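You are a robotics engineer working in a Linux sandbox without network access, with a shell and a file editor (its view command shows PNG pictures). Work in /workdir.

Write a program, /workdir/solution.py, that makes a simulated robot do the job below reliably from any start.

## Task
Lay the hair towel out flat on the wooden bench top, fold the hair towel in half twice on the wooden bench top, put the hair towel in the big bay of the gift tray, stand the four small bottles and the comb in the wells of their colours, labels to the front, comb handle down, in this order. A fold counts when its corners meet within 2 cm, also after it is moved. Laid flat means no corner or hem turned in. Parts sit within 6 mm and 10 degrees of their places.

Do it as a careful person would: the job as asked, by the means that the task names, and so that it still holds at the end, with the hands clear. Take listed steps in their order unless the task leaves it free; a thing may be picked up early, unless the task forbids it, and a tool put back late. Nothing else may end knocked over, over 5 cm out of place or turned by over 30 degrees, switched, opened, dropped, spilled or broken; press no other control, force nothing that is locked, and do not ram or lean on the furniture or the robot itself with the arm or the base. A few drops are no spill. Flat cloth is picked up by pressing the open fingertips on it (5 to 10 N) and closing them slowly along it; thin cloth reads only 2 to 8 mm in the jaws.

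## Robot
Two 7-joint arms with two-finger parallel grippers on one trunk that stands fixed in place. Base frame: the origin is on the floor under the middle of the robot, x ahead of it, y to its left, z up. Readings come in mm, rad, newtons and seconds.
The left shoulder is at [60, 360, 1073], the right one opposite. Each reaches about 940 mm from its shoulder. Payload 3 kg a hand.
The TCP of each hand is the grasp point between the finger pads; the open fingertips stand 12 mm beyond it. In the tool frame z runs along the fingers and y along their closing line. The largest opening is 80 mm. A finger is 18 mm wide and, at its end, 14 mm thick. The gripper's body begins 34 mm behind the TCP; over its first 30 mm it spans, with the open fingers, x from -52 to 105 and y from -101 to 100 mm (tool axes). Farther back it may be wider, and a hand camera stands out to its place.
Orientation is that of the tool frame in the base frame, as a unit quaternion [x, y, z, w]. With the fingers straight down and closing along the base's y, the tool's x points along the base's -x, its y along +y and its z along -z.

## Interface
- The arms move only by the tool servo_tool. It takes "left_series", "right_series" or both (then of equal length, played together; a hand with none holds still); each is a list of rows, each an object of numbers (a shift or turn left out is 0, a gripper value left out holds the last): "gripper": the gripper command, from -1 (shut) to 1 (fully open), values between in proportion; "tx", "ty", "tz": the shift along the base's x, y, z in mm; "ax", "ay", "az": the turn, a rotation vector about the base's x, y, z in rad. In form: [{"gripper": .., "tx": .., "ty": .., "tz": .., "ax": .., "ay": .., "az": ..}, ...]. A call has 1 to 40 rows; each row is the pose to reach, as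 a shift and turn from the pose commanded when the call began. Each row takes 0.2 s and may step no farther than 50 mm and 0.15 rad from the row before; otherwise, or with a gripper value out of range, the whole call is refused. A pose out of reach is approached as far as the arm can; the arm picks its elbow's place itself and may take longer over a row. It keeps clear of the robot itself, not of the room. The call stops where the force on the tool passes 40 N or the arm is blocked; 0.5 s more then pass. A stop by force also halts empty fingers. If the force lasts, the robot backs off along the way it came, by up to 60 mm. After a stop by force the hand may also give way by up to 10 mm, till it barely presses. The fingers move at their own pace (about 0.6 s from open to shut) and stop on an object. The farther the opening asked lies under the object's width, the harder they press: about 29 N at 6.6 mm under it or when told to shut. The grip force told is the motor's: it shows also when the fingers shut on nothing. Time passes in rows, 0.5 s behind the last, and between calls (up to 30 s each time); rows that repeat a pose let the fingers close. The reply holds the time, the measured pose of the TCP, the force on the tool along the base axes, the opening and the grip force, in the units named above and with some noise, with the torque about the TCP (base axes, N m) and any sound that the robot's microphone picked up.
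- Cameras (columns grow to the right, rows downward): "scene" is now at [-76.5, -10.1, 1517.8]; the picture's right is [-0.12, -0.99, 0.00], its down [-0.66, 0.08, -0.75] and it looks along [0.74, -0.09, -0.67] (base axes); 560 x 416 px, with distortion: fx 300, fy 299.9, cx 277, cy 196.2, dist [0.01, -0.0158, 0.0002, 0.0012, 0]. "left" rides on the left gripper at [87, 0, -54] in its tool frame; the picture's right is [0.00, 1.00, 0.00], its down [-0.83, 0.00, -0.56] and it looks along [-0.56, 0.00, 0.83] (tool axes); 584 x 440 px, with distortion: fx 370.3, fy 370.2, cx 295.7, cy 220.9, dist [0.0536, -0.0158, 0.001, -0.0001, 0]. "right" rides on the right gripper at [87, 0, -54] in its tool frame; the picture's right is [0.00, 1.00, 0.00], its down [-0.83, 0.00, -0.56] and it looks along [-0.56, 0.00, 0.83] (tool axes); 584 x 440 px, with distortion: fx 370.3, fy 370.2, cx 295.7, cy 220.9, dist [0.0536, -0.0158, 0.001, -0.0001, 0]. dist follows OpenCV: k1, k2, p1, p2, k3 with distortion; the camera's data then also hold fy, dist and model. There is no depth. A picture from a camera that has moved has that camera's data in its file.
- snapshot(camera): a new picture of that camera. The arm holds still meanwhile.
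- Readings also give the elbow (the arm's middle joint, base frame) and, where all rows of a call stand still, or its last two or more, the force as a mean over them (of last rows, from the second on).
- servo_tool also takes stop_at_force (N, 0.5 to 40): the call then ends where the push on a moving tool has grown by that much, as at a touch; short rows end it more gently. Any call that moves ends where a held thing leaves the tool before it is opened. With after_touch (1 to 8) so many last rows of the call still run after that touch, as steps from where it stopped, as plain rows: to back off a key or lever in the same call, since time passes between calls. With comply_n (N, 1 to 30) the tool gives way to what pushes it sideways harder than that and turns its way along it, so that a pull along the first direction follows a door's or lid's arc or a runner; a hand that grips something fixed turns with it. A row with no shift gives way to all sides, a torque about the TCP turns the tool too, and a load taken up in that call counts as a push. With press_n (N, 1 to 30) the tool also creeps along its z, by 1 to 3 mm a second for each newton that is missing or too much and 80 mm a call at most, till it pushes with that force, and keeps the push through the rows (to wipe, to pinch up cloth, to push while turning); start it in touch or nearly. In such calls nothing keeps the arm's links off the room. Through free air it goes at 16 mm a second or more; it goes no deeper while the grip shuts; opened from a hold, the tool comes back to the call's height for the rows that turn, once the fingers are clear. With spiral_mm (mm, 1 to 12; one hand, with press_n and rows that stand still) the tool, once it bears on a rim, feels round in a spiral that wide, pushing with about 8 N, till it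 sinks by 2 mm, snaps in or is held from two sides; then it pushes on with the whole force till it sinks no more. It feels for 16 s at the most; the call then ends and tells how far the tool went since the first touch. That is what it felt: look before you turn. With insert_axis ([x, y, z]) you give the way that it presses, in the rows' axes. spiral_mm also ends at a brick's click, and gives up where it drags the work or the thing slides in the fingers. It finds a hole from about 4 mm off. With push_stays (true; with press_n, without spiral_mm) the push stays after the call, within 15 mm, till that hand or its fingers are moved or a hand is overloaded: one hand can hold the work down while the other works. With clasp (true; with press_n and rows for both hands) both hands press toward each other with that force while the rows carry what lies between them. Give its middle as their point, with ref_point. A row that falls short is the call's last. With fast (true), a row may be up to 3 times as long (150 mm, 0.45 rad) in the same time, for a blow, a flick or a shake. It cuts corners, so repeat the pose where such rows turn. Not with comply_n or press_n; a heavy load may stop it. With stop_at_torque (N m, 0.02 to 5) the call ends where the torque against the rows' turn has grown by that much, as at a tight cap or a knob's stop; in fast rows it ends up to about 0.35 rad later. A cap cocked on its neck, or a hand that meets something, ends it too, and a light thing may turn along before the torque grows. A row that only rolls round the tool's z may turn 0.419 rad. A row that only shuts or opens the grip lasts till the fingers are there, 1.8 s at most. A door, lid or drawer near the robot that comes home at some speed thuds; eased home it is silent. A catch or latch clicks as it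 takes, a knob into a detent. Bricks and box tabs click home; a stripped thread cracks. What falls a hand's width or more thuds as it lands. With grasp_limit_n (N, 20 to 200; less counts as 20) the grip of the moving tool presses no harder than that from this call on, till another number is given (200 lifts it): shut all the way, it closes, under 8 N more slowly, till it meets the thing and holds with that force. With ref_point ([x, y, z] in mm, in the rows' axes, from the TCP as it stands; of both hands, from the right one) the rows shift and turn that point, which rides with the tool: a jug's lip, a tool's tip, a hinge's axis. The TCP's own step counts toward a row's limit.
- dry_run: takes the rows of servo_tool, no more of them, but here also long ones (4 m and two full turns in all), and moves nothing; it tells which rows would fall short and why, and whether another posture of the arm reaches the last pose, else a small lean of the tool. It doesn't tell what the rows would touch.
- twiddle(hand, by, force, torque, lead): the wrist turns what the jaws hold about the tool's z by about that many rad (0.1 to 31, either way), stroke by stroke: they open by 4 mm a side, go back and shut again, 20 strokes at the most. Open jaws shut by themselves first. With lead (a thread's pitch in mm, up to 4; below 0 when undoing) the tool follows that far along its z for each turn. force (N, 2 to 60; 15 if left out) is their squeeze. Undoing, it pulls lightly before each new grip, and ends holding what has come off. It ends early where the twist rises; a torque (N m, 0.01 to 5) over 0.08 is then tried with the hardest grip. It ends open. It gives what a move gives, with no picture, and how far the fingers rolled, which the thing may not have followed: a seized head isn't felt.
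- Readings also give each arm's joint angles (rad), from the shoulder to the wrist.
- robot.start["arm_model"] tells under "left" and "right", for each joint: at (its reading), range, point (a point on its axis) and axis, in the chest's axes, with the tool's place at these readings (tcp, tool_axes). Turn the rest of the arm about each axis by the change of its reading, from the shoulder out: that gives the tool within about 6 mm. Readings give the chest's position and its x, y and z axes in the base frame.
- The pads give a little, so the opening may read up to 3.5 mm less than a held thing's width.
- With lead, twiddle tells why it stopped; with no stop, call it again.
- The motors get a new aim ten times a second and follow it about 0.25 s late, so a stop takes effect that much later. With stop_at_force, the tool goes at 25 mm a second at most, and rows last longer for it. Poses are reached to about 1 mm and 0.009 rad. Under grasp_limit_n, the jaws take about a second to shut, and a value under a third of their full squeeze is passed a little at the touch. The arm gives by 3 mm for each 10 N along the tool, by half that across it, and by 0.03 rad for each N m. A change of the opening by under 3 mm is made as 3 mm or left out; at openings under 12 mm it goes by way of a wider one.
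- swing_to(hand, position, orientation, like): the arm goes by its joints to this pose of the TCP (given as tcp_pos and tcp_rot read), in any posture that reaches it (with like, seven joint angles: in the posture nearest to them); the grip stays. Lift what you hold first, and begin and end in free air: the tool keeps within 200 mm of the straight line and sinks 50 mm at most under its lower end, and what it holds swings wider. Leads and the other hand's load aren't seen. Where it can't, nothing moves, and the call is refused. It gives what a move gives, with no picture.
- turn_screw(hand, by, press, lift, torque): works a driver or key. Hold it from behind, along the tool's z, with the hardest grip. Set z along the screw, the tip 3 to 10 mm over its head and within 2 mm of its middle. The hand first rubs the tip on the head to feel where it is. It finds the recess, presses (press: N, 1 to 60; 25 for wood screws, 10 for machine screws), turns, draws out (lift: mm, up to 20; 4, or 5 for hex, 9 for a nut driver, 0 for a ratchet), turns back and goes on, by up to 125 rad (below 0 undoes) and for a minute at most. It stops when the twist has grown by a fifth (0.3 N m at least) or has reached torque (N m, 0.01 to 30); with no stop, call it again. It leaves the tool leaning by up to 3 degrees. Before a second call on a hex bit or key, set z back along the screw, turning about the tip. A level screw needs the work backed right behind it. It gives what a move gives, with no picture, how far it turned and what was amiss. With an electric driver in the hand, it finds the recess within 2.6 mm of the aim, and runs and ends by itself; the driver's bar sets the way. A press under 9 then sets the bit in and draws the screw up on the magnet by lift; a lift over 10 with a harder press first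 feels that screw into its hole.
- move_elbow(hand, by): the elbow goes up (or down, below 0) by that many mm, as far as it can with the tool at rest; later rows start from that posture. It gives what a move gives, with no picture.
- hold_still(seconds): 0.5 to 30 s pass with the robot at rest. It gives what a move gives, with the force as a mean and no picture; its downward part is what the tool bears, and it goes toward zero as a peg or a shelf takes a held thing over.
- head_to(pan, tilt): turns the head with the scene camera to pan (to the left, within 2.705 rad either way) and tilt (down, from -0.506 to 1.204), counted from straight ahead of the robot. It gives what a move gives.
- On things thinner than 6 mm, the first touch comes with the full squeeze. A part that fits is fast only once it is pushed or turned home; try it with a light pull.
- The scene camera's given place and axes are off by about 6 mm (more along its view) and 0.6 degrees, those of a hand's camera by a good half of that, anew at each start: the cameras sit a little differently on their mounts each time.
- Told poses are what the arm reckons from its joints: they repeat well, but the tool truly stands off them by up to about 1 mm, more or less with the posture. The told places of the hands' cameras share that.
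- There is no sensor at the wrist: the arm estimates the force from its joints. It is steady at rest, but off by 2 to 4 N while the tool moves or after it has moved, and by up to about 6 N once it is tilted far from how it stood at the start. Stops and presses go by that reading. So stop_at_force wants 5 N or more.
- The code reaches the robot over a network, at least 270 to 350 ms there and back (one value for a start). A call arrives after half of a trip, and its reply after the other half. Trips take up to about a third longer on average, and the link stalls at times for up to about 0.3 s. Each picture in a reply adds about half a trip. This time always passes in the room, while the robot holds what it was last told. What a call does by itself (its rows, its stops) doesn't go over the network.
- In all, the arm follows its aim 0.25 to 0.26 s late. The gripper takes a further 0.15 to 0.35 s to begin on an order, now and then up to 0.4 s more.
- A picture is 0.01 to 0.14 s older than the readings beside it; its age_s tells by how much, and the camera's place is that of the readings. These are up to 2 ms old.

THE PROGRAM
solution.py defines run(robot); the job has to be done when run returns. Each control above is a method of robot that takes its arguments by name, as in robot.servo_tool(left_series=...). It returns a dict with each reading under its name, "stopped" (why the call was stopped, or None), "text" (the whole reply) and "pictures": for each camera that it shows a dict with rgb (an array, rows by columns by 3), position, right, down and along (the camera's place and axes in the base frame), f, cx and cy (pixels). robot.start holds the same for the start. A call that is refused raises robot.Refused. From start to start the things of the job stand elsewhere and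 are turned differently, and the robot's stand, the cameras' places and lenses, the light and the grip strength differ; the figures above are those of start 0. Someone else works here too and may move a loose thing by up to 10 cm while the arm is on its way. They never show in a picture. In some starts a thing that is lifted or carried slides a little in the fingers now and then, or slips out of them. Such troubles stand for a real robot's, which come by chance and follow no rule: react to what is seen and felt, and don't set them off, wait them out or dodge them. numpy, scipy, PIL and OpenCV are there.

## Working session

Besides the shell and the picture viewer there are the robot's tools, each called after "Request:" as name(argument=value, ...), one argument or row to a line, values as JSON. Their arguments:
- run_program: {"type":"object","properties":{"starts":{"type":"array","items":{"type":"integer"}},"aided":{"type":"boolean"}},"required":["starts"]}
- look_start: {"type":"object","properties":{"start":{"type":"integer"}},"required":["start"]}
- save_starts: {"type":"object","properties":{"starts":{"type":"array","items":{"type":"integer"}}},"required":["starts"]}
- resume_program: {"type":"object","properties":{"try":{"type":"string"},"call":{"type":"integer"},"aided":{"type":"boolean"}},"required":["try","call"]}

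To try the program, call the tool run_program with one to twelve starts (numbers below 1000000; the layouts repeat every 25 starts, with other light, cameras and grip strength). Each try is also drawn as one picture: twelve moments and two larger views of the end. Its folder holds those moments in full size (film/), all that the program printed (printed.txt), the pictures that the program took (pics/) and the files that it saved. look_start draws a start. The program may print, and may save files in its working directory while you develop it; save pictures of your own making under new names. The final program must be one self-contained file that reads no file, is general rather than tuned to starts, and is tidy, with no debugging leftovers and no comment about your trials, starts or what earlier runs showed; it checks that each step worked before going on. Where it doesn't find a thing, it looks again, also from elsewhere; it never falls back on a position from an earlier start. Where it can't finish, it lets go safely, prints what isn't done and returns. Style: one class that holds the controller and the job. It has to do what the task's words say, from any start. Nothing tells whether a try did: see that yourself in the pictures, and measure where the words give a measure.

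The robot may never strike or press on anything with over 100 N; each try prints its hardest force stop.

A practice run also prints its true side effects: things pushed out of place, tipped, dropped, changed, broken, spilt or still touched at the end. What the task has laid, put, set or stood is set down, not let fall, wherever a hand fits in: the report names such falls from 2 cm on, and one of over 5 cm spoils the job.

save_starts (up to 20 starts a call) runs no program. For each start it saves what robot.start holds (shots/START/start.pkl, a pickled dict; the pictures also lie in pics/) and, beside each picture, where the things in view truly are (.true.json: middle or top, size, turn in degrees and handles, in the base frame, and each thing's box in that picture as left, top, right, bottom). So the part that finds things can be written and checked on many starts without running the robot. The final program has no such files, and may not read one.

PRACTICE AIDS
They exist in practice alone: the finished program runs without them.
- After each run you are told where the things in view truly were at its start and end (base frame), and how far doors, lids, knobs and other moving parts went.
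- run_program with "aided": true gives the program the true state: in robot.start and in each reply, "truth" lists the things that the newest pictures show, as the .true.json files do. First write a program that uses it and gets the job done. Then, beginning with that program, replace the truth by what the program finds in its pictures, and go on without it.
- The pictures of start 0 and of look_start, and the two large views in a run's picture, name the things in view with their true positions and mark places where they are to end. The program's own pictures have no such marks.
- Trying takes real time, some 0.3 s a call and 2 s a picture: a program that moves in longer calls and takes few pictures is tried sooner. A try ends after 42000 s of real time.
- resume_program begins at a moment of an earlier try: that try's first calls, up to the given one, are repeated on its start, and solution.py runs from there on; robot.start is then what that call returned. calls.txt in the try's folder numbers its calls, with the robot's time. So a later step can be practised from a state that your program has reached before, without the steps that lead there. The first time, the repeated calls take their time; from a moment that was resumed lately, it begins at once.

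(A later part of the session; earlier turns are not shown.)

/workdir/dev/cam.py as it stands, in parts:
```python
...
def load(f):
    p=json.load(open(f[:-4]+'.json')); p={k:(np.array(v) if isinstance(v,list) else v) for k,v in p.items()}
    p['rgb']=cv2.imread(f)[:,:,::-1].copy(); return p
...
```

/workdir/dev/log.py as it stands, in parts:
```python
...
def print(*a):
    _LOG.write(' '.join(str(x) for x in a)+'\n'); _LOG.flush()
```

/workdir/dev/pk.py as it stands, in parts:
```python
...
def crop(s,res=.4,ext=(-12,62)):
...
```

Request:
run_program(
  starts=[1025,1026,1027,1029,1031,1033,1035,1037,1039,1043,1045,1048],
)

```text
start 1025: the program ran to its end; ended at 1370 s after 542 calls; force stops 0; side effects: none; picture: runs/069_start1025/film.png
truly, at the start (base frame, mm): hair towel middle [697.0, -17.0, 808.0], its own corners [[811.0, -5.0, 783.0], [679.0, -41.0, 783.0], [643.0, 95.0, 783.0], [702.0, -101.0, 783.0]], 21% lying open; wooden bench top top [770.0, -250.0, 780.0], turned -90.0 degrees; big bay of the gift tray top [667.0, -340.0, 784.0], turned -90.0 degrees; mini shampoo middle [574.0, -681.0, 833.0], turned 14.0 degrees; mini conditioner middle [628.0, -595.0, 841.0], turned -105.0 degrees; hair oil middle [719.0, -581.0, 821.0], turned 129.0 degrees; hair serum middle [568.0, -615.0, 833.0], turned -90.0 degrees; comb middle [568.0, -559.0, 855.0], turned -90.0 degrees; gift tray middle [705.0, -340.0, 798.0], turned -90.0 degrees
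truly, at the end (base frame, mm): hair towel middle [668.0, -339.0, 796.0], its own corners [[569.0, -402.0, 787.0], [569.0, -405.0, 805.0], [560.0, -405.0, 799.0], [557.0, -398.0, 795.0]], 26% lying open; wooden bench top top [770.0, -250.0, 780.0], turned -90.0 degrees; big bay of the gift tray top [667.0, -339.0, 784.0], turned -90.0 degrees; mini shampoo middle [832.0, -264.0, 837.0], turned -90.0 degrees; mini conditioner middle [833.0, -311.0, 837.0], turned -91.0 degrees; hair oil middle [833.0, -356.0, 825.0], turned 178.0 degrees; hair serum middle [833.0, -391.0, 829.0], turned 179.0 degrees; comb middle [836.0, -426.0, 851.0], turned 0.0 degrees; kit board middle [600.0, -555.0, 795.0], turned -90.0 degrees
truly, parts that move: flip lid turns from 0 (shut) to 165 (open) degrees: 0 at the start, 0 to 0 on the way, 0 at the end; kitchen scale tare button slides from 0 (shut) to 2 (open) mm: -0 at the start, -0 to -0 on the way, -0 at the end; flip lid turns from 0 (shut) to 165 (open) degrees: 0 at the start, 0 to 0 on the way, 0 at the end; flip lid turns from 0 (shut) to 165 (open) degrees: 0 at the start, 0 to 0 on the way, 0 at the end; flip lid turns from 0 (shut) to 165 (open) degrees: 0 at the start, 0 to 0 on the way, 0 at the end; flip lid turns from 0 (shut) to 165 (open) degrees: 0 at the start, 0 to 0 on the way, 0 at the end; flip lid turns from 0 (shut) to 165 (open) degrees: 0 at the start, 0 to 0 on the way, 0 at the end
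Laying the towel out: stopped in row 2 (right hand): the held thing left the tool; the commanded pose is now the measured one.
Folding the towel: the corners do not meet.
Done.

start 1026: the program ran to its end; ended at 719 s after 321 calls; force stops 0; side effects: none; picture: runs/069_start1026/film.png
truly, at the start (base frame, mm): hair towel middle [718.0, 123.0, 809.0], its own corners [[807.0, 200.0, 783.0], [705.0, 99.0, 784.0], [594.0, 165.0, 783.0], [751.0, 54.0, 784.0]], 20% lying open; wooden bench top top [770.0, -150.0, 780.0], turned -90.0 degrees; big bay of the gift tray top [667.0, -240.0, 784.0], turned -90.0 degrees; mini shampoo middle [754.0, -408.0, 833.0], turned 34.0 degrees; mini conditioner middle [628.0, -495.0, 841.0], turned -105.0 degrees; hair oil middle [564.0, -625.0, 821.0], turned 27.0 degrees; hair serum middle [568.0, -515.0, 833.0], turned -90.0 degrees; comb middle [568.0, -459.0, 855.0], turned -90.0 degrees; kit board middle [600.0, -455.0, 795.0], turned -90.0 degrees; gift tray middle [705.0, -240.0, 798.0], turned -90.0 degrees
truly, at the end (base frame, mm): hair towel middle [666.0, -241.0, 796.0], its own corners [[559.0, -305.0, 791.0], [559.0, -309.0, 800.0], [570.0, -313.0, 805.0], [569.0, -312.0, 788.0]], 27% lying open; wooden bench top top [770.0, -150.0, 780.0], turned -90.0 degrees; big bay of the gift tray top [667.0, -240.0, 784.0], turned -90.0 degrees; mini shampoo middle [832.0, -163.0, 837.0], turned -90.0 degrees; mini conditioner middle [833.0, -212.0, 837.0], turned -90.0 degrees; hair oil middle [833.0, -257.0, 825.0], turned 2.0 degrees; hair serum middle [832.0, -291.0, 829.0], turned -179.0 degrees; comb middle [836.0, -326.0, 851.0], turned 0.0 degrees; kit board middle [600.0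, -455.0, 795.0], turned -90.0 degrees
truly, parts that move: flip lid turns from 0 (shut) to 165 (open) degrees: 0 at the start, 0 to 0 on the way, 0 at the end; kitchen scale tare button slides from 0 (shut) to 2 (open) mm: -0 at the start, -0 to -0 on the way, -0 at the end; flip lid turns from 0 (shut) to 165 (open) degrees: 0 at the start, 0 to 0 on the way, 0 at the end; flip lid turns from 0 (shut) to 165 (open) degrees: 0 at the start, 0 to 0 on the way, 0 at the end; flip lid turns from 0 (shut) to 165 (open) degrees: 0 at the start, 0 to 0 on the way, 0 at the end; flip lid turns from 0 (shut) to 165 (open) degrees: 0 at the start, 0 to 0 on the way, 0 at the end
Done.

start 1027: the program ran to its end; ended at 1170 s after 490 calls; force stops 0; side effects: none; picture: runs/069_start1027/film.png
truly, at the start (base frame, mm): hair towel middle [710.0, 88.0, 809.0], its own corners [[823.0, 117.0, 783.0], [687.0, 71.0, 784.0], [616.0, 182.0, 784.0], [710.0, 5.0, 783.0]], 20% lying open; wooden bench top top [770.0, -150.0, 780.0], turned -90.0 degrees; big bay of the gift tray top [667.0, -240.0, 784.0], turned -90.0 degrees; mini shampoo middle [696.0, -483.0, 833.0], turned 106.0 degrees; mini conditioner middle [628.0, -495.0, 841.0], turned -105.0 degrees; hair oil middle [697.0, -386.0, 821.0], turned -82.0 degrees; hair serum middle [568.0, -515.0, 833.0], turned -90.0 degrees; comb middle [568.0, -459.0, 855.0], turned -90.0 degrees; kit board middle [600.0, -455.0, 795.0], turned -90.0 degrees; gift tray middle [705.0, -240.0, 798.0], turned -90.0 degrees
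truly, at the end (base frame, mm): hair towel middle [666.0, -241.0, 796.0], its own corners [[570.0, -310.0, 807.0], [570.0, -311.0, 787.0], [558.0, -304.0, 792.0], [560.0, -310.0, 801.0]], 27% lying open; wooden bench top top [770.0, -150.0, 780.0], turned -90.0 degrees; big bay of the gift tray top [667.0, -239.0, 784.0], turned -90.0 degrees; mini shampoo middle [833.0, -163.0, 837.0], turned -91.0 degrees; mini conditioner middle [833.0, -211.0, 837.0], turned -90.0 degrees; hair oil middle [833.0, -256.0, 825.0], turned -1.0 degrees; hair serum middle [834.0, -291.0, 829.0], turned -179.0 degrees; comb middle [836.0, -325.0, 851.0], turned 0.0 degrees; kit board middle [599.0, -455.0, 795.0], turned -90.0 degrees
truly, parts that move: flip lid turns from 0 (shut) to 165 (open) degrees: 0 at the start, 0 to 0 on the way, 0 at the end; kitchen scale tare button slides from 0 (shut) to 2 (open) mm: -0 at the start, -0 to -0 on the way, -0 at the end; flip lid turns from 0 (shut) to 165 (open) degrees: 0 at the start, 0 to 0 on the way, 0 at the end; flip lid turns from 0 (shut) to 165 (open) degrees: 0 at the start, 0 to 0 on the way, 0 at the end; flip lid turns from 0 (shut) to 165 (open) degrees: 0 at the start, 0 to 0 on the way, 0 at the end; flip lid turns from 0 (shut) to 165 (open) degrees: 0 at the start, 0 to 0 on the way, 0 at the end
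Folding the towel: the corners do not meet.
Done.

start 1029: the program ran to its end; ended at 1818 s after 721 calls; force stops 0; side effects: none; picture: runs/069_start1029/film.png
truly, at the start (base frame, mm): hair towel middle [684.0, 84.0, 808.0], its own corners [[792.0, 114.0, 783.0], [657.0, 66.0, 785.0], [587.0, 182.0, 784.0], [809.0, 26.0, 797.0]], 20% lying open; wooden bench top top [770.0, -150.0, 780.0], turned -90.0 degrees; big bay of the gift tray top [667.0, -240.0, 784.0], turned -90.0 degrees; mini shampoo middle [574.0, -399.0, 841.0], turned -165.0 degrees; mini conditioner middle [624.0, -489.0, 841.0], turned -103.0 degrees; hair oil middle [758.0, -491.0, 821.0], turned 128.0 degrees; hair serum middle [564.0, -511.0, 833.0], turned -88.0 degrees; comb middle [563.0, -454.0, 855.0], turned -88.0 degrees; kit board middle [595.0, -450.0, 795.0], turned -88.0 degrees; gift tray middle [705.0, -240.0, 798.0], turned -90.0 degrees
truly, at the end (base frame, mm): hair towel middle [667.0, -241.0, 796.0], its own corners [[571.0, -310.0, 807.0], [570.0, -312.0, 788.0], [558.0, -303.0, 791.0], [562.0, -310.0, 801.0]], 26% lying open; wooden bench top top [770.0, -150.0, 780.0], turned -90.0 degrees; big bay of the gift tray top [667.0, -239.0, 784.0], turned -90.0 degrees; mini shampoo middle [833.0, -163.0, 837.0], turned -91.0 degrees; mini conditioner middle [834.0, -213.0, 837.0], turned -90.0 degrees; hair oil middle [833.0, -256.0, 825.0], turned -3.0 degrees; hair serum middle [833.0, -291.0, 829.0], turned 178.0 degrees; comb middle [837.0, -326.0, 852.0], turned 0.0 degrees; kit board middle [595.0, -450.0, 795.0], turned -88.0 degrees
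truly, parts that move: flip lid turns from 0 (shut) to 165 (open) degrees: 0 at the start, 0 to 0 on the way, 0 at the end; kitchen scale tare button slides from 0 (shut) to 2 (open) mm: -0 at the start, -0 to -0 on the way, -0 at the end; flip lid turns from 0 (shut) to 165 (open) degrees: 0 at the start, 0 to 0 on the way, 0 at the end; flip lid turns from 0 (shut) to 165 (open) degrees: 0 at the start, 0 to 0 on the way, 0 at the end; flip lid turns from 0 (shut) to 165 (open) degrees: 0 at the start, 0 to 0 on the way, 0 at the end; flip lid turns from 0 (shut) to 165 (open) degrees: 0 at the start, 0 to 0 on the way, 0 at the end
Folding the towel: the corners do not meet.
Folding the towel: the corners have moved apart.
Done.

start 1031: the program ran to its end; ended at 1319 s after 537 calls; force stops 0; side effects: none; picture: runs/069_start1031/film.png
truly, at the start (base frame, mm): hair towel middle [662.0, 119.0, 810.0], its own corners [[776.0, 137.0, 783.0], [636.0, 98.0, 783.0], [599.0, 229.0, 783.0], [671.0, 43.0, 785.0]], 20% lying open; wooden bench top top [770.0, -150.0, 780.0], turned -90.0 degrees; big bay of the gift tray top [667.0, -240.0, 784.0], turned -90.0 degrees; mini shampoo middle [692.0, -577.0, 833.0], turned 156.0 degrees; mini conditioner middle [628.0, -495.0, 841.0], turned -105.0 degrees; hair oil middle [637.0, -614.0, 821.0], turned 7.0 degrees; hair serum middle [568.0, -515.0, 833.0], turned -90.0 degrees; comb middle [568.0, -459.0, 855.0], turned -90.0 degrees; kit board middle [600.0, -455.0, 795.0], turned -90.0 degrees; gift tray middle [705.0, -240.0, 798.0], turned -90.0 degrees
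truly, at the end (base frame, mm): hair towel middle [666.0, -241.0, 796.0], its own corners [[559.0, -304.0, 792.0], [559.0, -310.0, 799.0], [570.0, -314.0, 805.0], [568.0, -310.0, 787.0]], 26% lying open; wooden bench top top [770.0, -150.0, 780.0], turned -90.0 degrees; big bay of the gift tray top [667.0, -240.0, 784.0], turned -90.0 degrees; mini shampoo middle [833.0, -164.0, 837.0], turned -89.0 degrees; mini conditioner middle [834.0, -212.0, 837.0], turned -90.0 degrees; hair oil middle [834.0, -256.0, 825.0], turned -179.0 degrees; hair serum middle [833.0, -291.0, 829.0], turned -178.0 degrees; comb middle [837.0, -326.0, 851.0], turned 0.0 degrees; kit board middle [600.0, -455.0, 795.0], turned -90.0 degrees
truly, parts that move: flip lid turns from 0 (shut) to 165 (open) degrees: 0 at the start, 0 to 0 on the way, 0 at the end; kitchen scale tare button slides from 0 (shut) to 2 (open) mm: -0 at the start, -0 to -0 on the way, -0 at the end; flip lid turns from 0 (shut) to 165 (open) degrees: 0 at the start, 0 to 0 on the way, 0 at the end; flip lid turns from 0 (shut) to 165 (open) degrees: 0 at the start, 0 to 0 on the way, 0 at the end; top drawer unit drawer slides from 0 (shut) to 455 (open) mm: 0 at the start, 0 to 0 on the way, 0 at the end; flip lid turns from 0 (shut) to 165 (open) degrees: 0 at the start, 0 to 0 on the way, 0 at the end; flip lid turns from 0 (shut) to 165 (open) degrees: 0 at the start, 0 to 0 on the way, 0 at the end
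Folding the towel: the corners have moved apart.
Done.

start 1033: the program ran to its end; ended at 1610 s after 642 calls; force stops 0; side effects: none; picture: runs/069_start1033/film.png
truly, at the start (base frame, mm): hair towel middle [724.0, 82.0, 808.0], its own corners [[823.0, 142.0, 783.0], [706.0, 57.0, 783.0], [607.0, 134.0, 783.0], [854.0, 64.0, 792.0]], 20% lying open; wooden bench top top [770.0, -150.0, 780.0], turned -90.0 degrees; big bay of the gift tray top [667.0, -240.0, 784.0], turned -90.0 degrees; mini shampoo middle [715.0, -447.0, 833.0], turned 54.0 degrees; mini conditioner middle [628.0, -495.0, 841.0], turned -105.0 degrees; hair oil middle [589.0, -618.0, 821.0], turned 5.0 degrees; hair serum middle [568.0, -515.0, 833.0], turned -90.0 degrees; comb middle [568.0, -459.0, 855.0], turned -90.0 degrees; kit board middle [600.0, -455.0, 795.0], turned -90.0 degrees; gift tray middle [705.0, -240.0, 798.0], turned -90.0 degrees
truly, at the end (base frame, mm): hair towel middle [667.0, -241.0, 796.0], its own corners [[568.0, -303.0, 787.0], [566.0, -306.0, 804.0], [560.0, -307.0, 798.0], [555.0, -299.0, 794.0]], 26% lying open; wooden bench top top [770.0, -150.0, 780.0], turned -90.0 degrees; big bay of the gift tray top [667.0, -240.0, 784.0], turned -90.0 degrees; mini shampoo middle [834.0, -163.0, 837.0], turned -88.0 degrees; mini conditioner middle [834.0, -212.0, 837.0], turned -90.0 degrees; hair oil middle [833.0, -257.0, 825.0], turned 0.0 degrees; hair serum middle [833.0, -291.0, 829.0], turned 179.0 degrees; comb middle [836.0, -326.0, 851.0], turned 0.0 degrees; kit board middle [599.0, -455.0, 795.0], turned -90.0 degrees
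truly, parts that move: flip lid turns from 0 (shut) to 165 (open) degrees: 0 at the start, 0 to 0 on the way, 0 at the end; kitchen scale tare button slides from 0 (shut) to 2 (open) mm: -0 at the start, -0 to -0 on the way, -0 at the end; flip lid turns from 0 (shut) to 165 (open) degrees: 0 at the start, 0 to 0 on the way, 0 at the end; flip lid turns from 0 (shut) to 165 (open) degrees: 0 at the start, 0 to 0 on the way, 0 at the end; flip lid turns from 0 (shut) to 165 (open) degrees: 0 at the start, 0 to 0 on the way, 0 at the end; flip lid turns from 0 (shut) to 165 (open) degrees: 0 at the start, 0 to 0 on the way, 0 at the end
Folding the towel: the corners do not meet.
Laying the towel out: stopped in row 2 (left hand): the held thing left the tool; the commanded pose is now the measured one.
Laying the towel out: the corner is not where it was.
Laying the towel out: stopped in row 26 (left hand): the held thing left the tool; the commanded pose is now the measured one.
Laying the towel out: the left hand has no hold on the cloth.
Laying the towel out: stopped in row 2 (right hand): the held thing left the tool; the commanded pose is now the measured one.
Laying the towel out: stopped in row 4 (right hand): the held thing left the tool; the commanded pose is now the measured one.
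Done.

start 1035: the program ran to its end; ended at 1189 s after 492 calls; force stops 0; side effects: none; picture: runs/069_start1035/film.png
truly, at the start (base frame, mm): hair towel middle [636.0, 121.0, 810.0], its own corners [[750.0, 140.0, 783.0], [610.0, 101.0, 783.0], [573.0, 232.0, 783.0], [645.0, 46.0, 785.0]], 21% lying open; wooden bench top top [770.0, -150.0, 780.0], turned -90.0 degrees; big bay of the gift tray top [667.0, -240.0, 784.0], turned -90.0 degrees; mini shampoo middle [642.0, -385.0, 841.0], turned -7.0 degrees; mini conditioner middle [628.0, -495.0, 841.0], turned -105.0 degrees; hair oil middle [744.0, -498.0, 821.0], turned -136.0 degrees; hair serum middle [568.0, -515.0, 833.0], turned -90.0 degrees; comb middle [568.0, -459.0, 855.0], turned -90.0 degrees; kit board middle [600.0, -455.0, 795.0], turned -90.0 degrees
truly, at the end (base frame, mm): hair towel middle [668.0, -241.0, 796.0], its own corners [[560.0, -304.0, 792.0], [564.0, -311.0, 800.0], [570.0, -312.0, 806.0], [572.0, -311.0, 790.0]], 25% lying open; wooden bench top top [770.0, -150.0, 780.0], turned -90.0 degrees; big bay of the gift tray top [667.0, -240.0, 784.0], turned -90.0 degrees; mini shampoo middle [834.0, -163.0, 837.0], turned -90.0 degrees; mini conditioner middle [833.0, -212.0, 837.0], turned -91.0 degrees; hair oil middle [834.0, -256.0, 825.0], turned 3.0 degrees; hair serum middle [833.0, -291.0, 829.0], turned -180.0 degrees; comb middle [837.0, -326.0, 851.0], turned 0.0 degrees; kit board middle [600.0, -455.0, 795.0], turned -90.0 degrees
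truly, parts that move: flip lid turns from 0 (shut) to 165 (open) degrees: 0 at the start, 0 to 0 on the way, 0 at the end; kitchen scale tare button slides from 0 (shut) to 2 (open) mm: -0 at the start, -0 to -0 on the way, -0 at the end; flip lid turns from 0 (shut) to 165 (open) degrees: 0 at the start, 0 to 0 on the way, 0 at the end; flip lid turns from 0 (shut) to 165 (open) degrees: 0 at the start, 0 to 0 on the way, 0 at the end; flip lid turns from 0 (shut) to 165 (open) degrees: 0 at the start, 0 to 0 on the way, 0 at the end; flip lid turns from 0 (shut) to 165 (open) degrees: 0 at the start, 0 to 0 on the way, 0 at the end
Folding the towel: the corners do not meet.
Done.

start 1037: the program ran to its end; ended at 2312 s after 894 calls; force stops 0; side effects: none; picture: runs/069_start1037/film.png
truly, at the start (base frame, mm): hair towel middle [694.0, 206.0, 809.0], its own corners [[791.0, 265.0, 783.0], [675.0, 179.0, 783.0], [582.0, 262.0, 783.0], [820.0, 197.0, 790.0]], 19% lying open; wooden bench top top [770.0, -50.0, 780.0], turned -90.0 degrees; big bay of the gift tray top [667.0, -140.0, 784.0], turned -90.0 degrees; mini shampoo middle [721.0, -360.0, 833.0], turned -141.0 degrees; mini conditioner middle [628.0, -395.0, 841.0], turned -105.0 degrees; hair oil middle [616.0, -285.0, 829.0], turned 165.0 degrees; hair serum middle [568.0, -415.0, 833.0], turned -90.0 degrees; comb middle [568.0, -359.0, 855.0], turned -90.0 degrees; gift tray middle [705.0, -140.0, 798.0], turned -90.0 degrees; kit board middle [600.0, -355.0, 795.0], turned -90.0 degrees
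truly, at the end (base frame, mm): hair towel middle [666.0, -143.0, 796.0], its own corners [[570.0, -209.0, 807.0], [569.0, -212.0, 787.0], [559.0, -210.0, 791.0], [562.0, -209.0, 802.0]], 26% lying open; wooden bench top top [770.0, -50.0, 780.0], turned -90.0 degrees; big bay of the gift tray top [667.0, -140.0, 784.0], turned -90.0 degrees; mini shampoo middle [833.0, -64.0, 837.0], turned -89.0 degrees; mini conditioner middle [833.0, -112.0, 837.0], turned -90.0 degrees; hair oil middle [833.0, -157.0, 825.0], turned -179.0 degrees; hair serum middle [832.0, -192.0, 829.0], turned -180.0 degrees; comb middle [829.0, -226.0, 852.0], turned -180.0 degrees; kit board middle [601.0, -355.0, 795.0], turned -90.0 degrees
truly, parts that move: flip lid turns from 0 (shut) to 165 (open) degrees: 0 at the start, 0 to 0 on the way, 0 at the end; flip lid turns from 0 (shut) to 165 (open) degrees: 0 at the start, 0 to 0 on the way, 0 at the end; flip lid turns from 0 (shut) to 165 (open) degrees: 0 at the start, 0 to 0 on the way, 0 at the end; kitchen scale tare button slides from 0 (shut) to 2 (open) mm: -0 at the start, -0 to -0 on the way, -0 at the end; flip lid turns from 0 (shut) to 165 (open) degrees: 0 at the start, 0 to 0 on the way, 0 at the end; flip lid turns from 0 (shut) to 165 (open) degrees: 0 at the start, 0 to 0 on the way, 0 at the end
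Folding the towel: the corners do not meet.
Folding the towel: the corners do not meet.
Laying the towel out: the corner is not where it was.
Laying the towel out: the corner is not where it was.
Folding the towel: the corners do not meet.
Laying the towel out: stopped in row 6 (right hand): the held thing left the tool; the commanded pose is now the measured one.
Laying the towel out: stopped in row 16 (left hand): the held thing left the tool; the commanded pose is now the measured one.
Done.

start 1039: the program ran to its end; ended at 2010 s after 756 calls; force stops 0; side effects: none; picture: runs/069_start1039/film.png
truly, at the start (base frame, mm): hair towel middle [720.0, 21.0, 810.0], its own corners [[825.0, 66.0, 783.0], [696.0, -3.0, 784.0], [613.0, 92.0, 784.0], [845.0, -1.0, 783.0]], 19% lying open; wooden bench top top [770.0, -250.0, 780.0], turned -90.0 degrees; big bay of the gift tray top [667.0, -340.0, 784.0], turned -90.0 degrees; mini shampoo middle [583.0, -699.0, 833.0], turned 94.0 degrees; mini conditioner middle [628.0, -595.0, 841.0], turned -105.0 degrees; hair oil middle [658.0, -494.0, 829.0], turned -117.0 degrees; hair serum middle [568.0, -615.0, 833.0], turned -90.0 degrees; comb middle [568.0, -559.0, 855.0], turned -90.0 degrees
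truly, at the end (base frame, mm): hair towel middle [705.0, 140.0, 784.0], its own corners [[547.0, 338.0, 785.0], [572.0, -79.0, 783.0], [828.0, -50.0, 817.0], [842.0, 356.0, 784.0]], 98% lying open; wooden bench top top [770.0, -250.0, 780.0], turned -90.0 degrees; big bay of the gift tray top [667.0, -340.0, 784.0], turned -90.0 degrees; mini shampoo middle [583.0, -699.0, 833.0], turned 94.0 degrees; mini conditioner middle [628.0, -595.0, 841.0], turned -105.0 degrees; hair oil middle [658.0, -494.0, 829.0], turned -117.0 degrees; hair serum middle [568.0, -615.0, 833.0], turned -90.0 degrees; comb middle [568.0, -559.0, 855.0], turned -90.0 degrees; kit board middle [600.0, -555.0, 795.0], turned -90.0 degrees
truly, parts that move: flip lid turns from 0 (shut) to 165 (open) degrees: 0 at the start, 0 to 0 on the way, 0 at the end; kitchen scale tare button slides from 0 (shut) to 2 (open) mm: -0 at the start, -0 to -0 on the way, -0 at the end
Laying the towel out: stopped in row 2 (right hand): the held thing left the tool; the commanded pose is now the measured one.
Laying the towel out: the right hand has no hold on the cloth.
Folding the towel: the corners do not meet.
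Folding the towel: a far corner does not lie flat.
Folding the towel: a far corner does not lie flat.
Folding the towel: a far corner does not lie flat.
Folding the towel: the corners do not meet.
Folding the towel: a far corner does not lie flat.
Folding the towel: a far corner does not lie flat.
Folding the towel: a far corner does not lie flat.
Folding the towel: a far corner does not lie flat.
Giving up: the towel is not folded and in the bay.
Not done: the towel is not folded and in the bay, the serum is not in its well, the hair oil is not in its well, the shampoo is not in its well, the conditioner is not in its well, the comb is not in its well.

start 1043: the program ran to its end; ended at 1327 s after 543 calls; force stops 1, the hardest at 40 N; side effects: none; picture: runs/069_start1043/film.png
truly, at the start (base frame, mm): hair towel middle [622.0, 26.0, 808.0], its own corners [[739.0, 37.0, 783.0], [599.0, 3.0, 783.0], [558.0, 138.0, 783.0], [627.0, -64.0, 783.0]], 22% lying open; wooden bench top top [770.0, -200.0, 780.0], turned -90.0 degrees; big bay of the gift tray top [667.0, -290.0, 784.0], turned -90.0 degrees; mini shampoo middle [606.0, -461.0, 841.0], turned 112.0 degrees; mini conditioner middle [628.0, -545.0, 841.0], turned -105.0 degrees; hair oil middle [735.0, -447.0, 821.0], turned -96.0 degrees; hair serum middle [568.0, -565.0, 833.0], turned -90.0 degrees; comb middle [568.0, -509.0, 855.0], turned -90.0 degrees
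truly, at the end (base frame, mm): hair towel middle [666.0, -293.0, 796.0], its own corners [[570.0, -362.0, 808.0], [568.0, -361.0, 787.0], [558.0, -356.0, 792.0], [558.0, -362.0, 800.0]], 26% lying open; wooden bench top top [770.0, -200.0, 780.0], turned -90.0 degrees; big bay of the gift tray top [667.0, -290.0, 784.0], turned -90.0 degrees; mini shampoo middle [833.0, -215.0, 837.0], turned -89.0 degrees; mini conditioner middle [834.0, -263.0, 837.0], turned -90.0 degrees; hair oil middle [833.0, -307.0, 825.0], turned 178.0 degrees; hair serum middle [833.0, -343.0, 829.0], turned 2.0 degrees; comb middle [836.0, -377.0, 851.0], turned 0.0 degrees; kit board middle [600.0, -505.0, 795.0], turned -90.0 degrees
truly, parts that move: flip lid turns from 0 (shut) to 165 (open) degrees: 0 at the start, 0 to 0 on the way, 0 at the end; kitchen scale tare button slides from 0 (shut) to 2 (open) mm: -0 at the start, -0 to -0 on the way, -0 at the end; flip lid turns from 0 (shut) to 165 (open) degrees: 0 at the start, 0 to 0 on the way, 0 at the end; flip lid turns from 0 (shut) to 165 (open) degrees: 0 at the start, 0 to 0 on the way, 0 at the end; flip lid turns from 0 (shut) to 165 (open) degrees: 0 at the start, 0 to 0 on the way, 0 at the end
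Folding the towel: the corners do not meet.
Standing the things in their wells: stopped in row 8 (right hand): the held thing left the tool; the commanded pose is now the measured one.
Done.

start 1045: the program ran to its end; ended at 1325 s after 544 calls; force stops 0; side effects: none; picture: runs/069_start1045/film.png
truly, at the start (base frame, mm): hair towel middle [653.0, 89.0, 809.0], its own corners [[763.0, 129.0, 783.0], [631.0, 70.0, 785.0], [559.0, 177.0, 783.0], [672.0, 5.0, 783.0]], 21% lying open; wooden bench top top [770.0, -150.0, 780.0], turned -90.0 degrees; big bay of the gift tray top [667.0, -240.0, 784.0], turned -90.0 degrees; mini shampoo middle [646.0, -390.0, 841.0], turned -140.0 degrees; mini conditioner middle [628.0, -495.0, 841.0], turned -105.0 degrees; hair oil middle [587.0, -391.0, 829.0], turned 60.0 degrees; hair serum middle [568.0, -515.0, 833.0], turned -90.0 degrees; comb middle [568.0, -459.0, 855.0], turned -90.0 degrees; kit board middle [600.0, -455.0, 795.0], turned -90.0 degrees; gift tray middle [705.0, -240.0, 798.0], turned -90.0 degrees
truly, at the end (base frame, mm): hair towel middle [669.0, -240.0, 796.0], its own corners [[564.0, -306.0, 800.0], [559.0, -299.0, 792.0], [569.0, -304.0, 787.0], [571.0, -307.0, 809.0]], 26% lying open; wooden bench top top [770.0, -150.0, 780.0], turned -90.0 degrees; big bay of the gift tray top [668.0, -239.0, 784.0], turned -90.0 degrees; mini shampoo middle [834.0, -163.0, 837.0], turned -90.0 degrees; mini conditioner middle [834.0, -211.0, 837.0], turned -90.0 degrees; hair oil middle [834.0, -257.0, 825.0], turned -178.0 degrees; hair serum middle [834.0, -290.0, 829.0], turned -180.0 degrees; comb middle [838.0, -326.0, 852.0], turned 0.0 degrees; kit board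 middle [600.0, -455.0, 795.0], turned -90.0 degrees
truly, parts that move: flip lid turns from 0 (shut) to 165 (open) degrees: 0 at the start, 0 to 0 on the way, 0 at the end; kitchen scale tare button slides from 0 (shut) to 2 (open) mm: -0 at the start, -0 to -0 on the way, -0 at the end; flip lid turns from 0 (shut) to 165 (open) degrees: 0 at the start, 0 to 0 on the way, 0 at the end; flip lid turns from 0 (shut) to 165 (open) degrees: 0 at the start, 0 to 0 on the way, 0 at the end; flip lid turns from 0 (shut) to 165 (open) degrees: 0 at the start, 0 to 0 on the way, 0 at the end
Laying the towel out: stopped in row 2 (right hand): the held thing left the tool; the commanded pose is now the measured one.
Laying the towel out: stopped in row 2 (left hand): the held thing left the tool; the commanded pose is now the measured one.
Laying the towel out: stopped in row 2 (right hand): the held thing left the tool; the commanded pose is now the measured one.
Laying the towel out: stopped in row 16 (left hand): the held thing left the tool; the commanded pose is now the measured one.
Standing the things in their wells: the shampoo is not where it was.
Standing the things in their wells: the shampoo is not where it was.
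Done.

start 1048: the program ran to its end; ended at 1045 s after 431 calls; force stops 0; side effects: none; picture: runs/069_start1048/film.png
truly, at the start (base frame, mm): hair towel middle [725.0, 84.0, 808.0], its own corners [[820.0, 149.0, 783.0], [702.0, 59.0, 783.0], [618.0, 146.0, 786.0], [855.0, 88.0, 797.0]], 20% lying open; wooden bench top top [770.0, -150.0, 780.0], turned -90.0 degrees; big bay of the gift tray top [667.0, -240.0, 784.0], turned -90.0 degrees; mini shampoo middle [742.0, -423.0, 833.0], turned 19.0 degrees; mini conditioner middle [622.0, -491.0, 841.0], turned -105.0 degrees; hair oil middle [760.0, -583.0, 821.0], turned -172.0 degrees; hair serum middle [562.0, -512.0, 833.0], turned -90.0 degrees; comb middle [562.0, -455.0, 855.0], turned -90.0 degrees; gift tray middle [705.0, -240.0, 798.0], turned -90.0 degrees
truly, at the end (base frame, mm): hair towel middle [669.0, -240.0, 798.0], its own corners [[571.0, -298.0, 787.0], [568.0, -304.0, 804.0], [562.0, -303.0, 798.0], [556.0, -295.0, 795.0]], 26% lying open; wooden bench top top [770.0, -150.0, 780.0], turned -90.0 degrees; big bay of the gift tray top [667.0, -239.0, 784.0], turned -90.0 degrees; mini shampoo middle [834.0, -163.0, 837.0], turned -89.0 degrees; mini conditioner middle [833.0, -213.0, 837.0], turned -90.0 degrees; hair oil middle [833.0, -256.0, 825.0], turned 180.0 degrees; hair serum middle [833.0, -291.0, 829.0], turned -179.0 degrees; comb middle [836.0, -326.0, 852.0], turned 0.0 degrees; kit board middle [594.0, -451.0, 795.0], turned -90.0 degrees
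truly, parts that move: flip lid turns from 0 (shut) to 165 (open) degrees: 0 at the start, 0 to 0 on the way, 0 at the end; kitchen scale tare button slides from 0 (shut) to 2 (open) mm: -0 at the start, -0 to -0 on the way, -0 at the end; top drawer unit drawer slides from 0 (shut) to 455 (open) mm: 0 at the start, 0 to 0 on the way, 0 at the end; flip lid turns from 0 (shut) to 165 (open) degrees: 0 at the start, 0 to 0 on the way, 0 at the end; flip lid turns from 0 (shut) to 165 (open) degrees: 0 at the start, 0 to 0 on the way, 0 at the end; flip lid turns from 0 (shut) to 165 (open) degrees: 0 at the start, 0 to 0 on the way, 0 at the end; flip lid turns from 0 (shut) to 165 (open) degrees: 0 at the start, 0 to 0 on the way, 0 at the end
Folding the towel: the corners do not meet.
Done.
```

```bash
cd /workdir; tail -42 runs/069_start1039/calls.txt | tr '\n' ';'; echo; ls runs/069_start1039/pics/*.png | tail -16; grep -n -i "stop" runs/069_start1043/calls.txt | head -20; python3 - <<'EOF'
from PIL import Image
import glob
fs=sorted(glob.glob('/workdir/runs/069_start1039/pics/*.png'))[-6:]
M=Image.new('RGB',(584*3,880))
for i,f in enumerate(fs): M.paste(Image.open(f).convert('RGB'),(584*(i%3),440*(i//3)))
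M.save('/tmp/f.png')
EOF
```

```text
715 1916.7 s servo_tool;716 1917.0 s snapshot;717 1921.3 s servo_tool;718 1921.7 s snapshot;719 1922.1 s snapshot;720 1924.3 s servo_tool;721 1925.4 s servo_tool;722 1927.2 s servo_tool;723 1928.9 s servo_tool;724 1932.0 s servo_tool;725 1933.2 s servo_tool;726 1935.7 s servo_tool;727 1938.1 s servo_tool;728 1942.7 s servo_tool;729 1946.9 s servo_tool;730 1951.3 s servo_tool;731 1955.2 s servo_tool;732 1955.5 s snapshot;733 1960.1 s servo_tool;734 1960.4 s snapshot;735 1960.9 s snapshot;736 1965.5 s servo_tool;737 1969.1 s servo_tool;738 1969.4 s snapshot;739 1973.9 s servo_tool;740 1974.2 s snapshot;741 1974.7 s snapshot;742 1979.3 s servo_tool;743 1982.9 s servo_tool;744 1983.2 s snapshot;745 1987.8 s servo_tool;746 1988.1 s snapshot;747 1988.5 s snapshot;748 1992.9 s servo_tool;749 1996.5 s servo_tool;750 1996.8 s snapshot;751 2001.3 s servo_tool;752 2001.6 s snapshot;753 2002.0 s snapshot;754 2004.0 s hold_still;755 2005.6 s servo_tool;756 2010.1 s servo_tool;
runs/069_start1039/pics/765_right.png
runs/069_start1039/pics/782_left.png
runs/069_start1039/pics/784_left.png
runs/069_start1039/pics/785_right.png
runs/069_start1039/pics/798_left.png
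runs/069_start1039/pics/800_left.png
runs/069_start1039/pics/801_right.png
runs/069_start1039/pics/804_left.png
runs/069_start1039/pics/807_left.png
runs/069_start1039/pics/808_right.png
runs/069_start1039/pics/811_left.png
runs/069_start1039/pics/813_left.png
runs/069_start1039/pics/814_right.png
runs/069_start1039/pics/817_left.png
runs/069_start1039/pics/819_left.png
runs/069_start1039/pics/820_right.png
```

View /tmp/f.png

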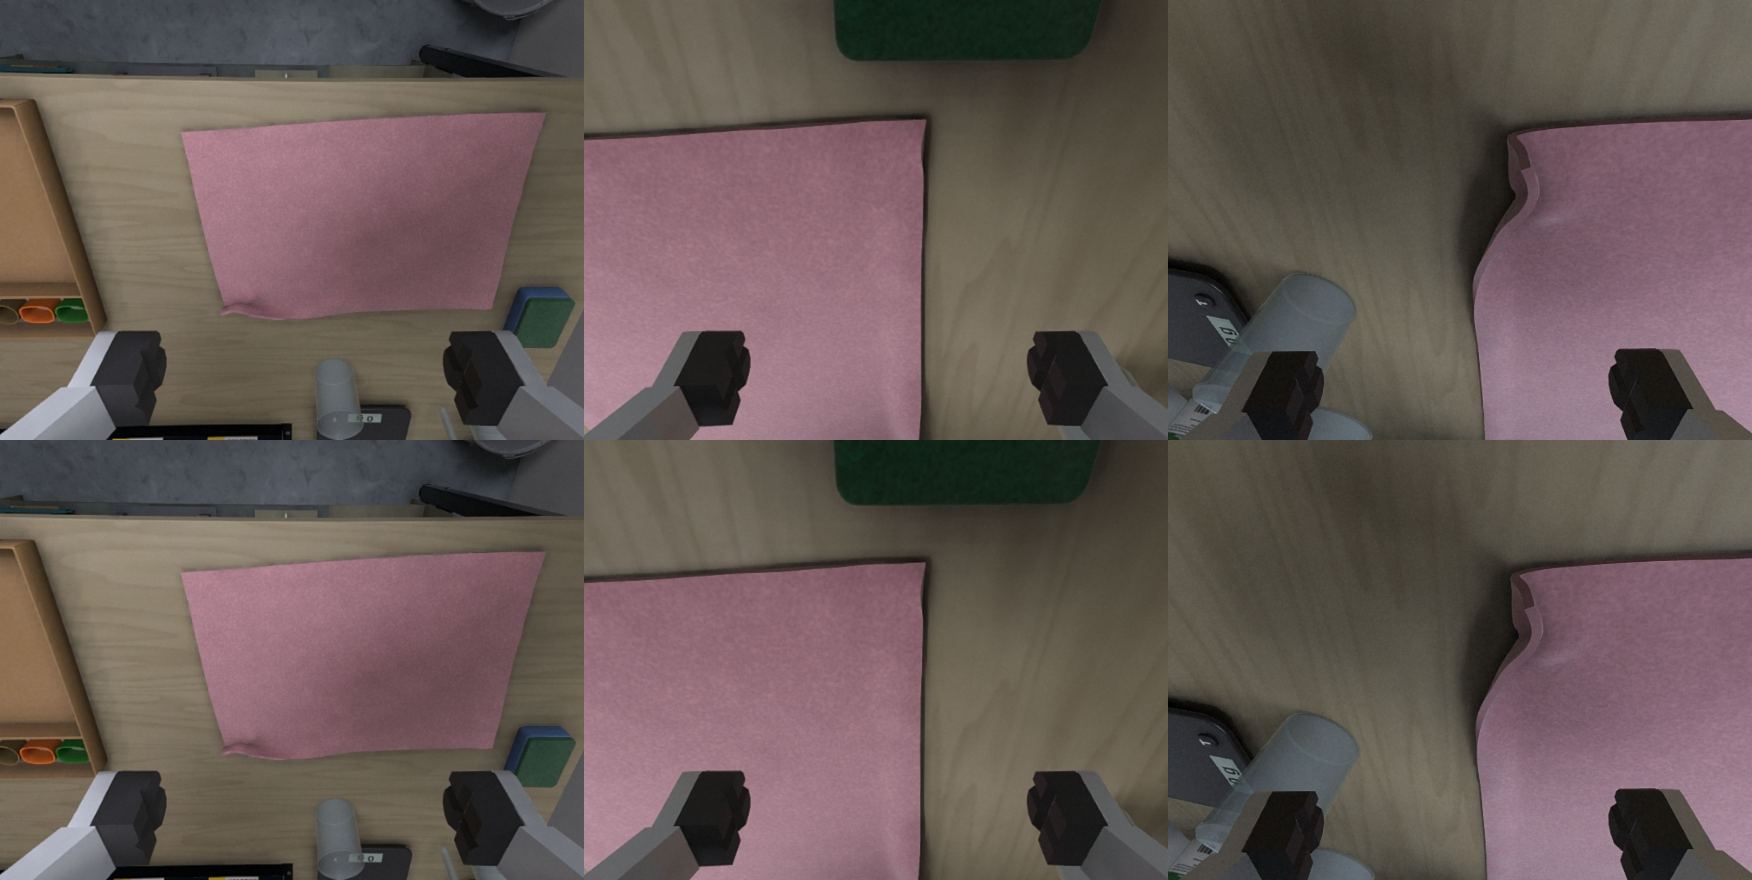

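View /workdir/runs/069_start1039/film.png

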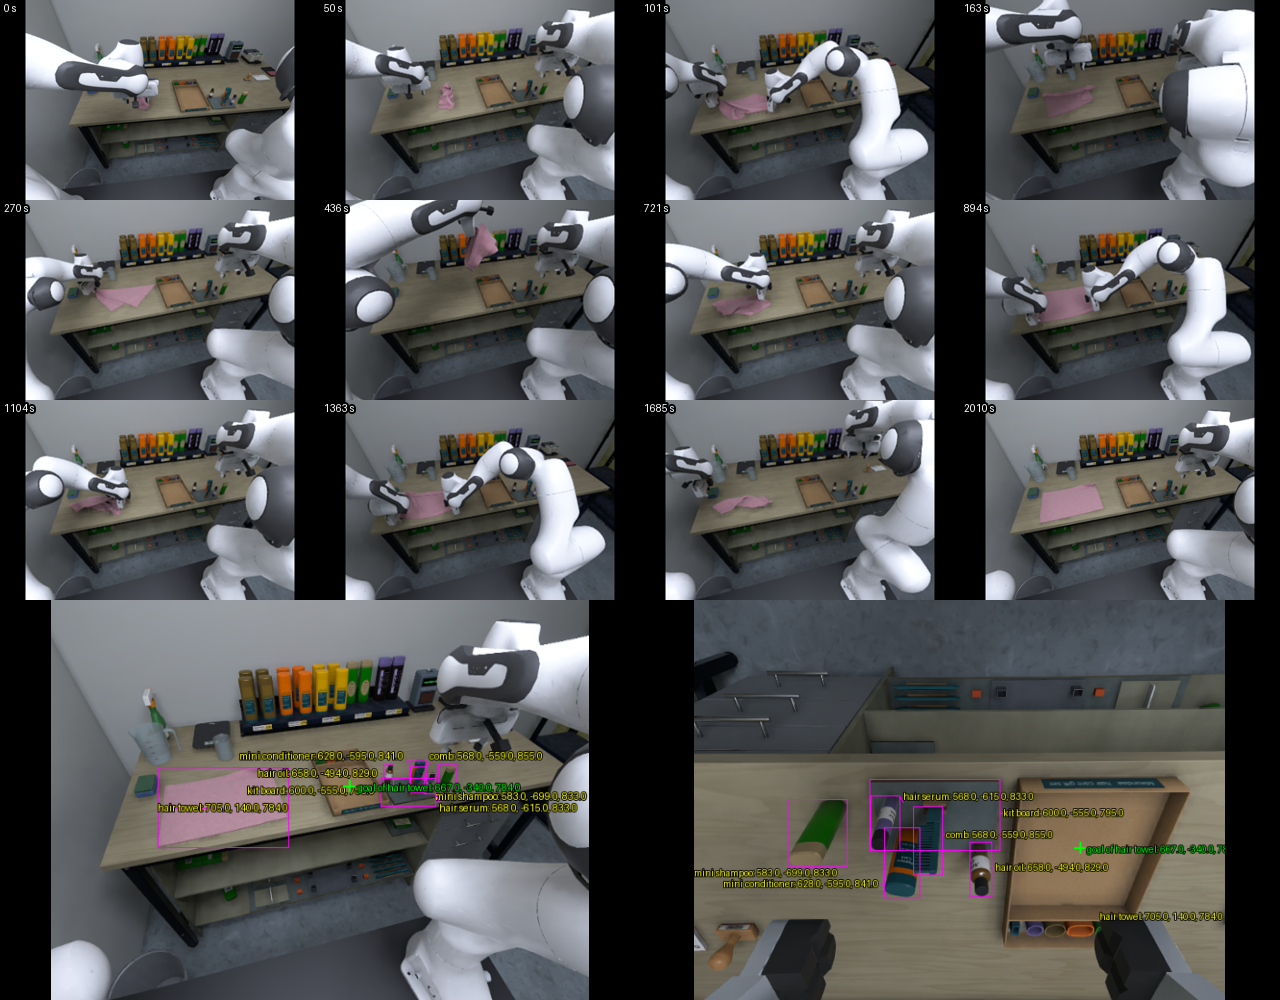

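```bash
cd /workdir && python3 - <<'EOF'
from PIL import Image, ImageDraw
import glob,json,re
fs=sorted(glob.glob('/workdir/runs/069_start1039/pics/*_left.png'))
sv=[]
for f in fs:
    j=json.load(open(f[:-4]+'.json'))
    p=j.get('position') or j.get('pos')
    if p[2]>1150: sv.append(f)
print(len(sv))
W,H=300,190
M=Image.new('RGB',(W*6,H*((len(sv)+5)//6)))
for i,f in enumerate(sv):
    im=Image.open(f).convert('RGB').crop((120,50,584,344)).resize((W,H),Image.LANCZOS)
    ImageDraw.Draw(im).text((3,3),f.split('/')[-1][:3],fill='yellow')
    M.paste(im,(W*(i%6),H*(i//6)))
M.save('/tmp/f.png'); print(M.size)
im=Image.open('/workdir/runs/069_start1039/pics/820_right.png').crop((280,90,440,290)).resize((640,800),Image.LANCZOS); im.save('/tmp/g.png')
EOF
sed -n '/^def towel_corners/,/^def fold_error/p' src/a_head.py
```

```text
46
(1800, 1520)
def towel_corners(picture, ring):
    """The points of an outline; the lower its flaw, the more a point is like a free, flat corner."""
    before, after = ring - np.roll(ring, 14, 0), np.roll(ring, -14, 0) - ring
    bend = np.degrees(np.arctan2(cross(before, after), (before * after).sum(1)))
    brightness = colours(picture, 1.3)[2]
    patch = np.array([(s, t) for s in range(7, 48, 3) for t in range(7, 48, 3) if s + t < 62], float)
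    found = []
    for i in np.flatnonzero((bend > 40) & (bend == maximum_filter1d(bend, 25, mode='wrap'))):
        middles, sides, crooked = [], [], 0.
        for sense in (-1, 1):
            edge = ring[(i + sense * np.arange(6, 42)) % len(ring)]
            middle = edge.mean(0)
            side = np.linalg.svd(edge - middle, full_matrices=False)[2][0]
            middles.append(middle)
            sides.append(side * np.sign(side @ (middle - ring[i])))
            crooked = max(crooked, np.abs(cross(edge - middle, side)).max())
        angle = np.degrees(np.arccos(np.clip(sides[0] @ sides[1], -1, 1)))
        if angle > 140:
            continue
        into = unit(sides[0] + sides[1])
        near = ring[(i + np.arange(-12, 13)) % len(ring)]
        tip = near[np.argmin(near @ into)]
        blunt = 12.
        if angle > 60:
            meet = middles[0] + sides[0] * cross(middles[1] - middles[0], sides[1]) / cross(sides[0], sides[1])
            blunt = norm(meet - tip)
            tip = meet if blunt < 8 else tip
        rough = sample(picture, brightness, at_height(tip + patch @ np.array(sides), BENCH + 5)).std()
        flaw = ((angle - 88) / 12) ** 2 + (crooked / 2.5) ** 2 + (blunt / 4) ** 2 + (rough / 0.06) ** 2
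        found.append(Corner(tip, into, angle, flaw))
    return sorted(found, key=lambda corner: corner.flaw)


def hem_clarity(picture, start, end):
    """How plainly an edge of the cloth, on the bench or on other cloth, runs from start to end."""
    brightness = colours(picture, 0.7)[2]
    along = unit(end - start)
    strip = (np.linspace(start, end, 100)[14:66, None]
             + np.arange(-30, 31)[None, :, None] * vec(-along[1], along[0]))
    shade = gaussian_filter1d(sample(picture, brightness, at_height(strip, BENCH + 7)), 1.5, 0)
    pink = sample(picture, pinkness(picture), at_height(strip, BENCH + 7), -1.) > 0
    line = np.minimum(shade[:, :-16], shade[:, 16:]) - shade[:, 8:-8]
    clarity = np.where(pink[:, :-16] != pink[:, 16:], 0.2, line * pink[:, 8:-8]).max(1)
    return float(np.percentile(clarity, 15))


def bare_hem(ring, right, left):
    """Whether the outline runs from one corner to the other as a single, gently bent long hem."""
    first, last = (np.argmin(np.linalg.norm(ring - corner.tip, axis=1)) for corner in (left, right))
    edge = np.roll(ring, -first, 0)[:(last - first) % len(ring) + 1:20]
    if abs(((last - first) % len(ring)) - LONG) > 25:
        return False
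    steps = np.diff(edge[1:], axis=0)
    return np.abs(cross(steps[:-1], steps[1:])).max() < 0.3 * 20 ** 2


def box_round(ring, along):
    """The rectangle round an outline whose length runs in a given direction."""
    axes = np.array([along, right_of(along)])
    low, high = (ring @ axes.T).min(0), (ring @ axes.T).max(0)
    return Box((low + high) / 2 @ axes, along, *(high - low))


def fold_error(picture, ring, packet, z):
```

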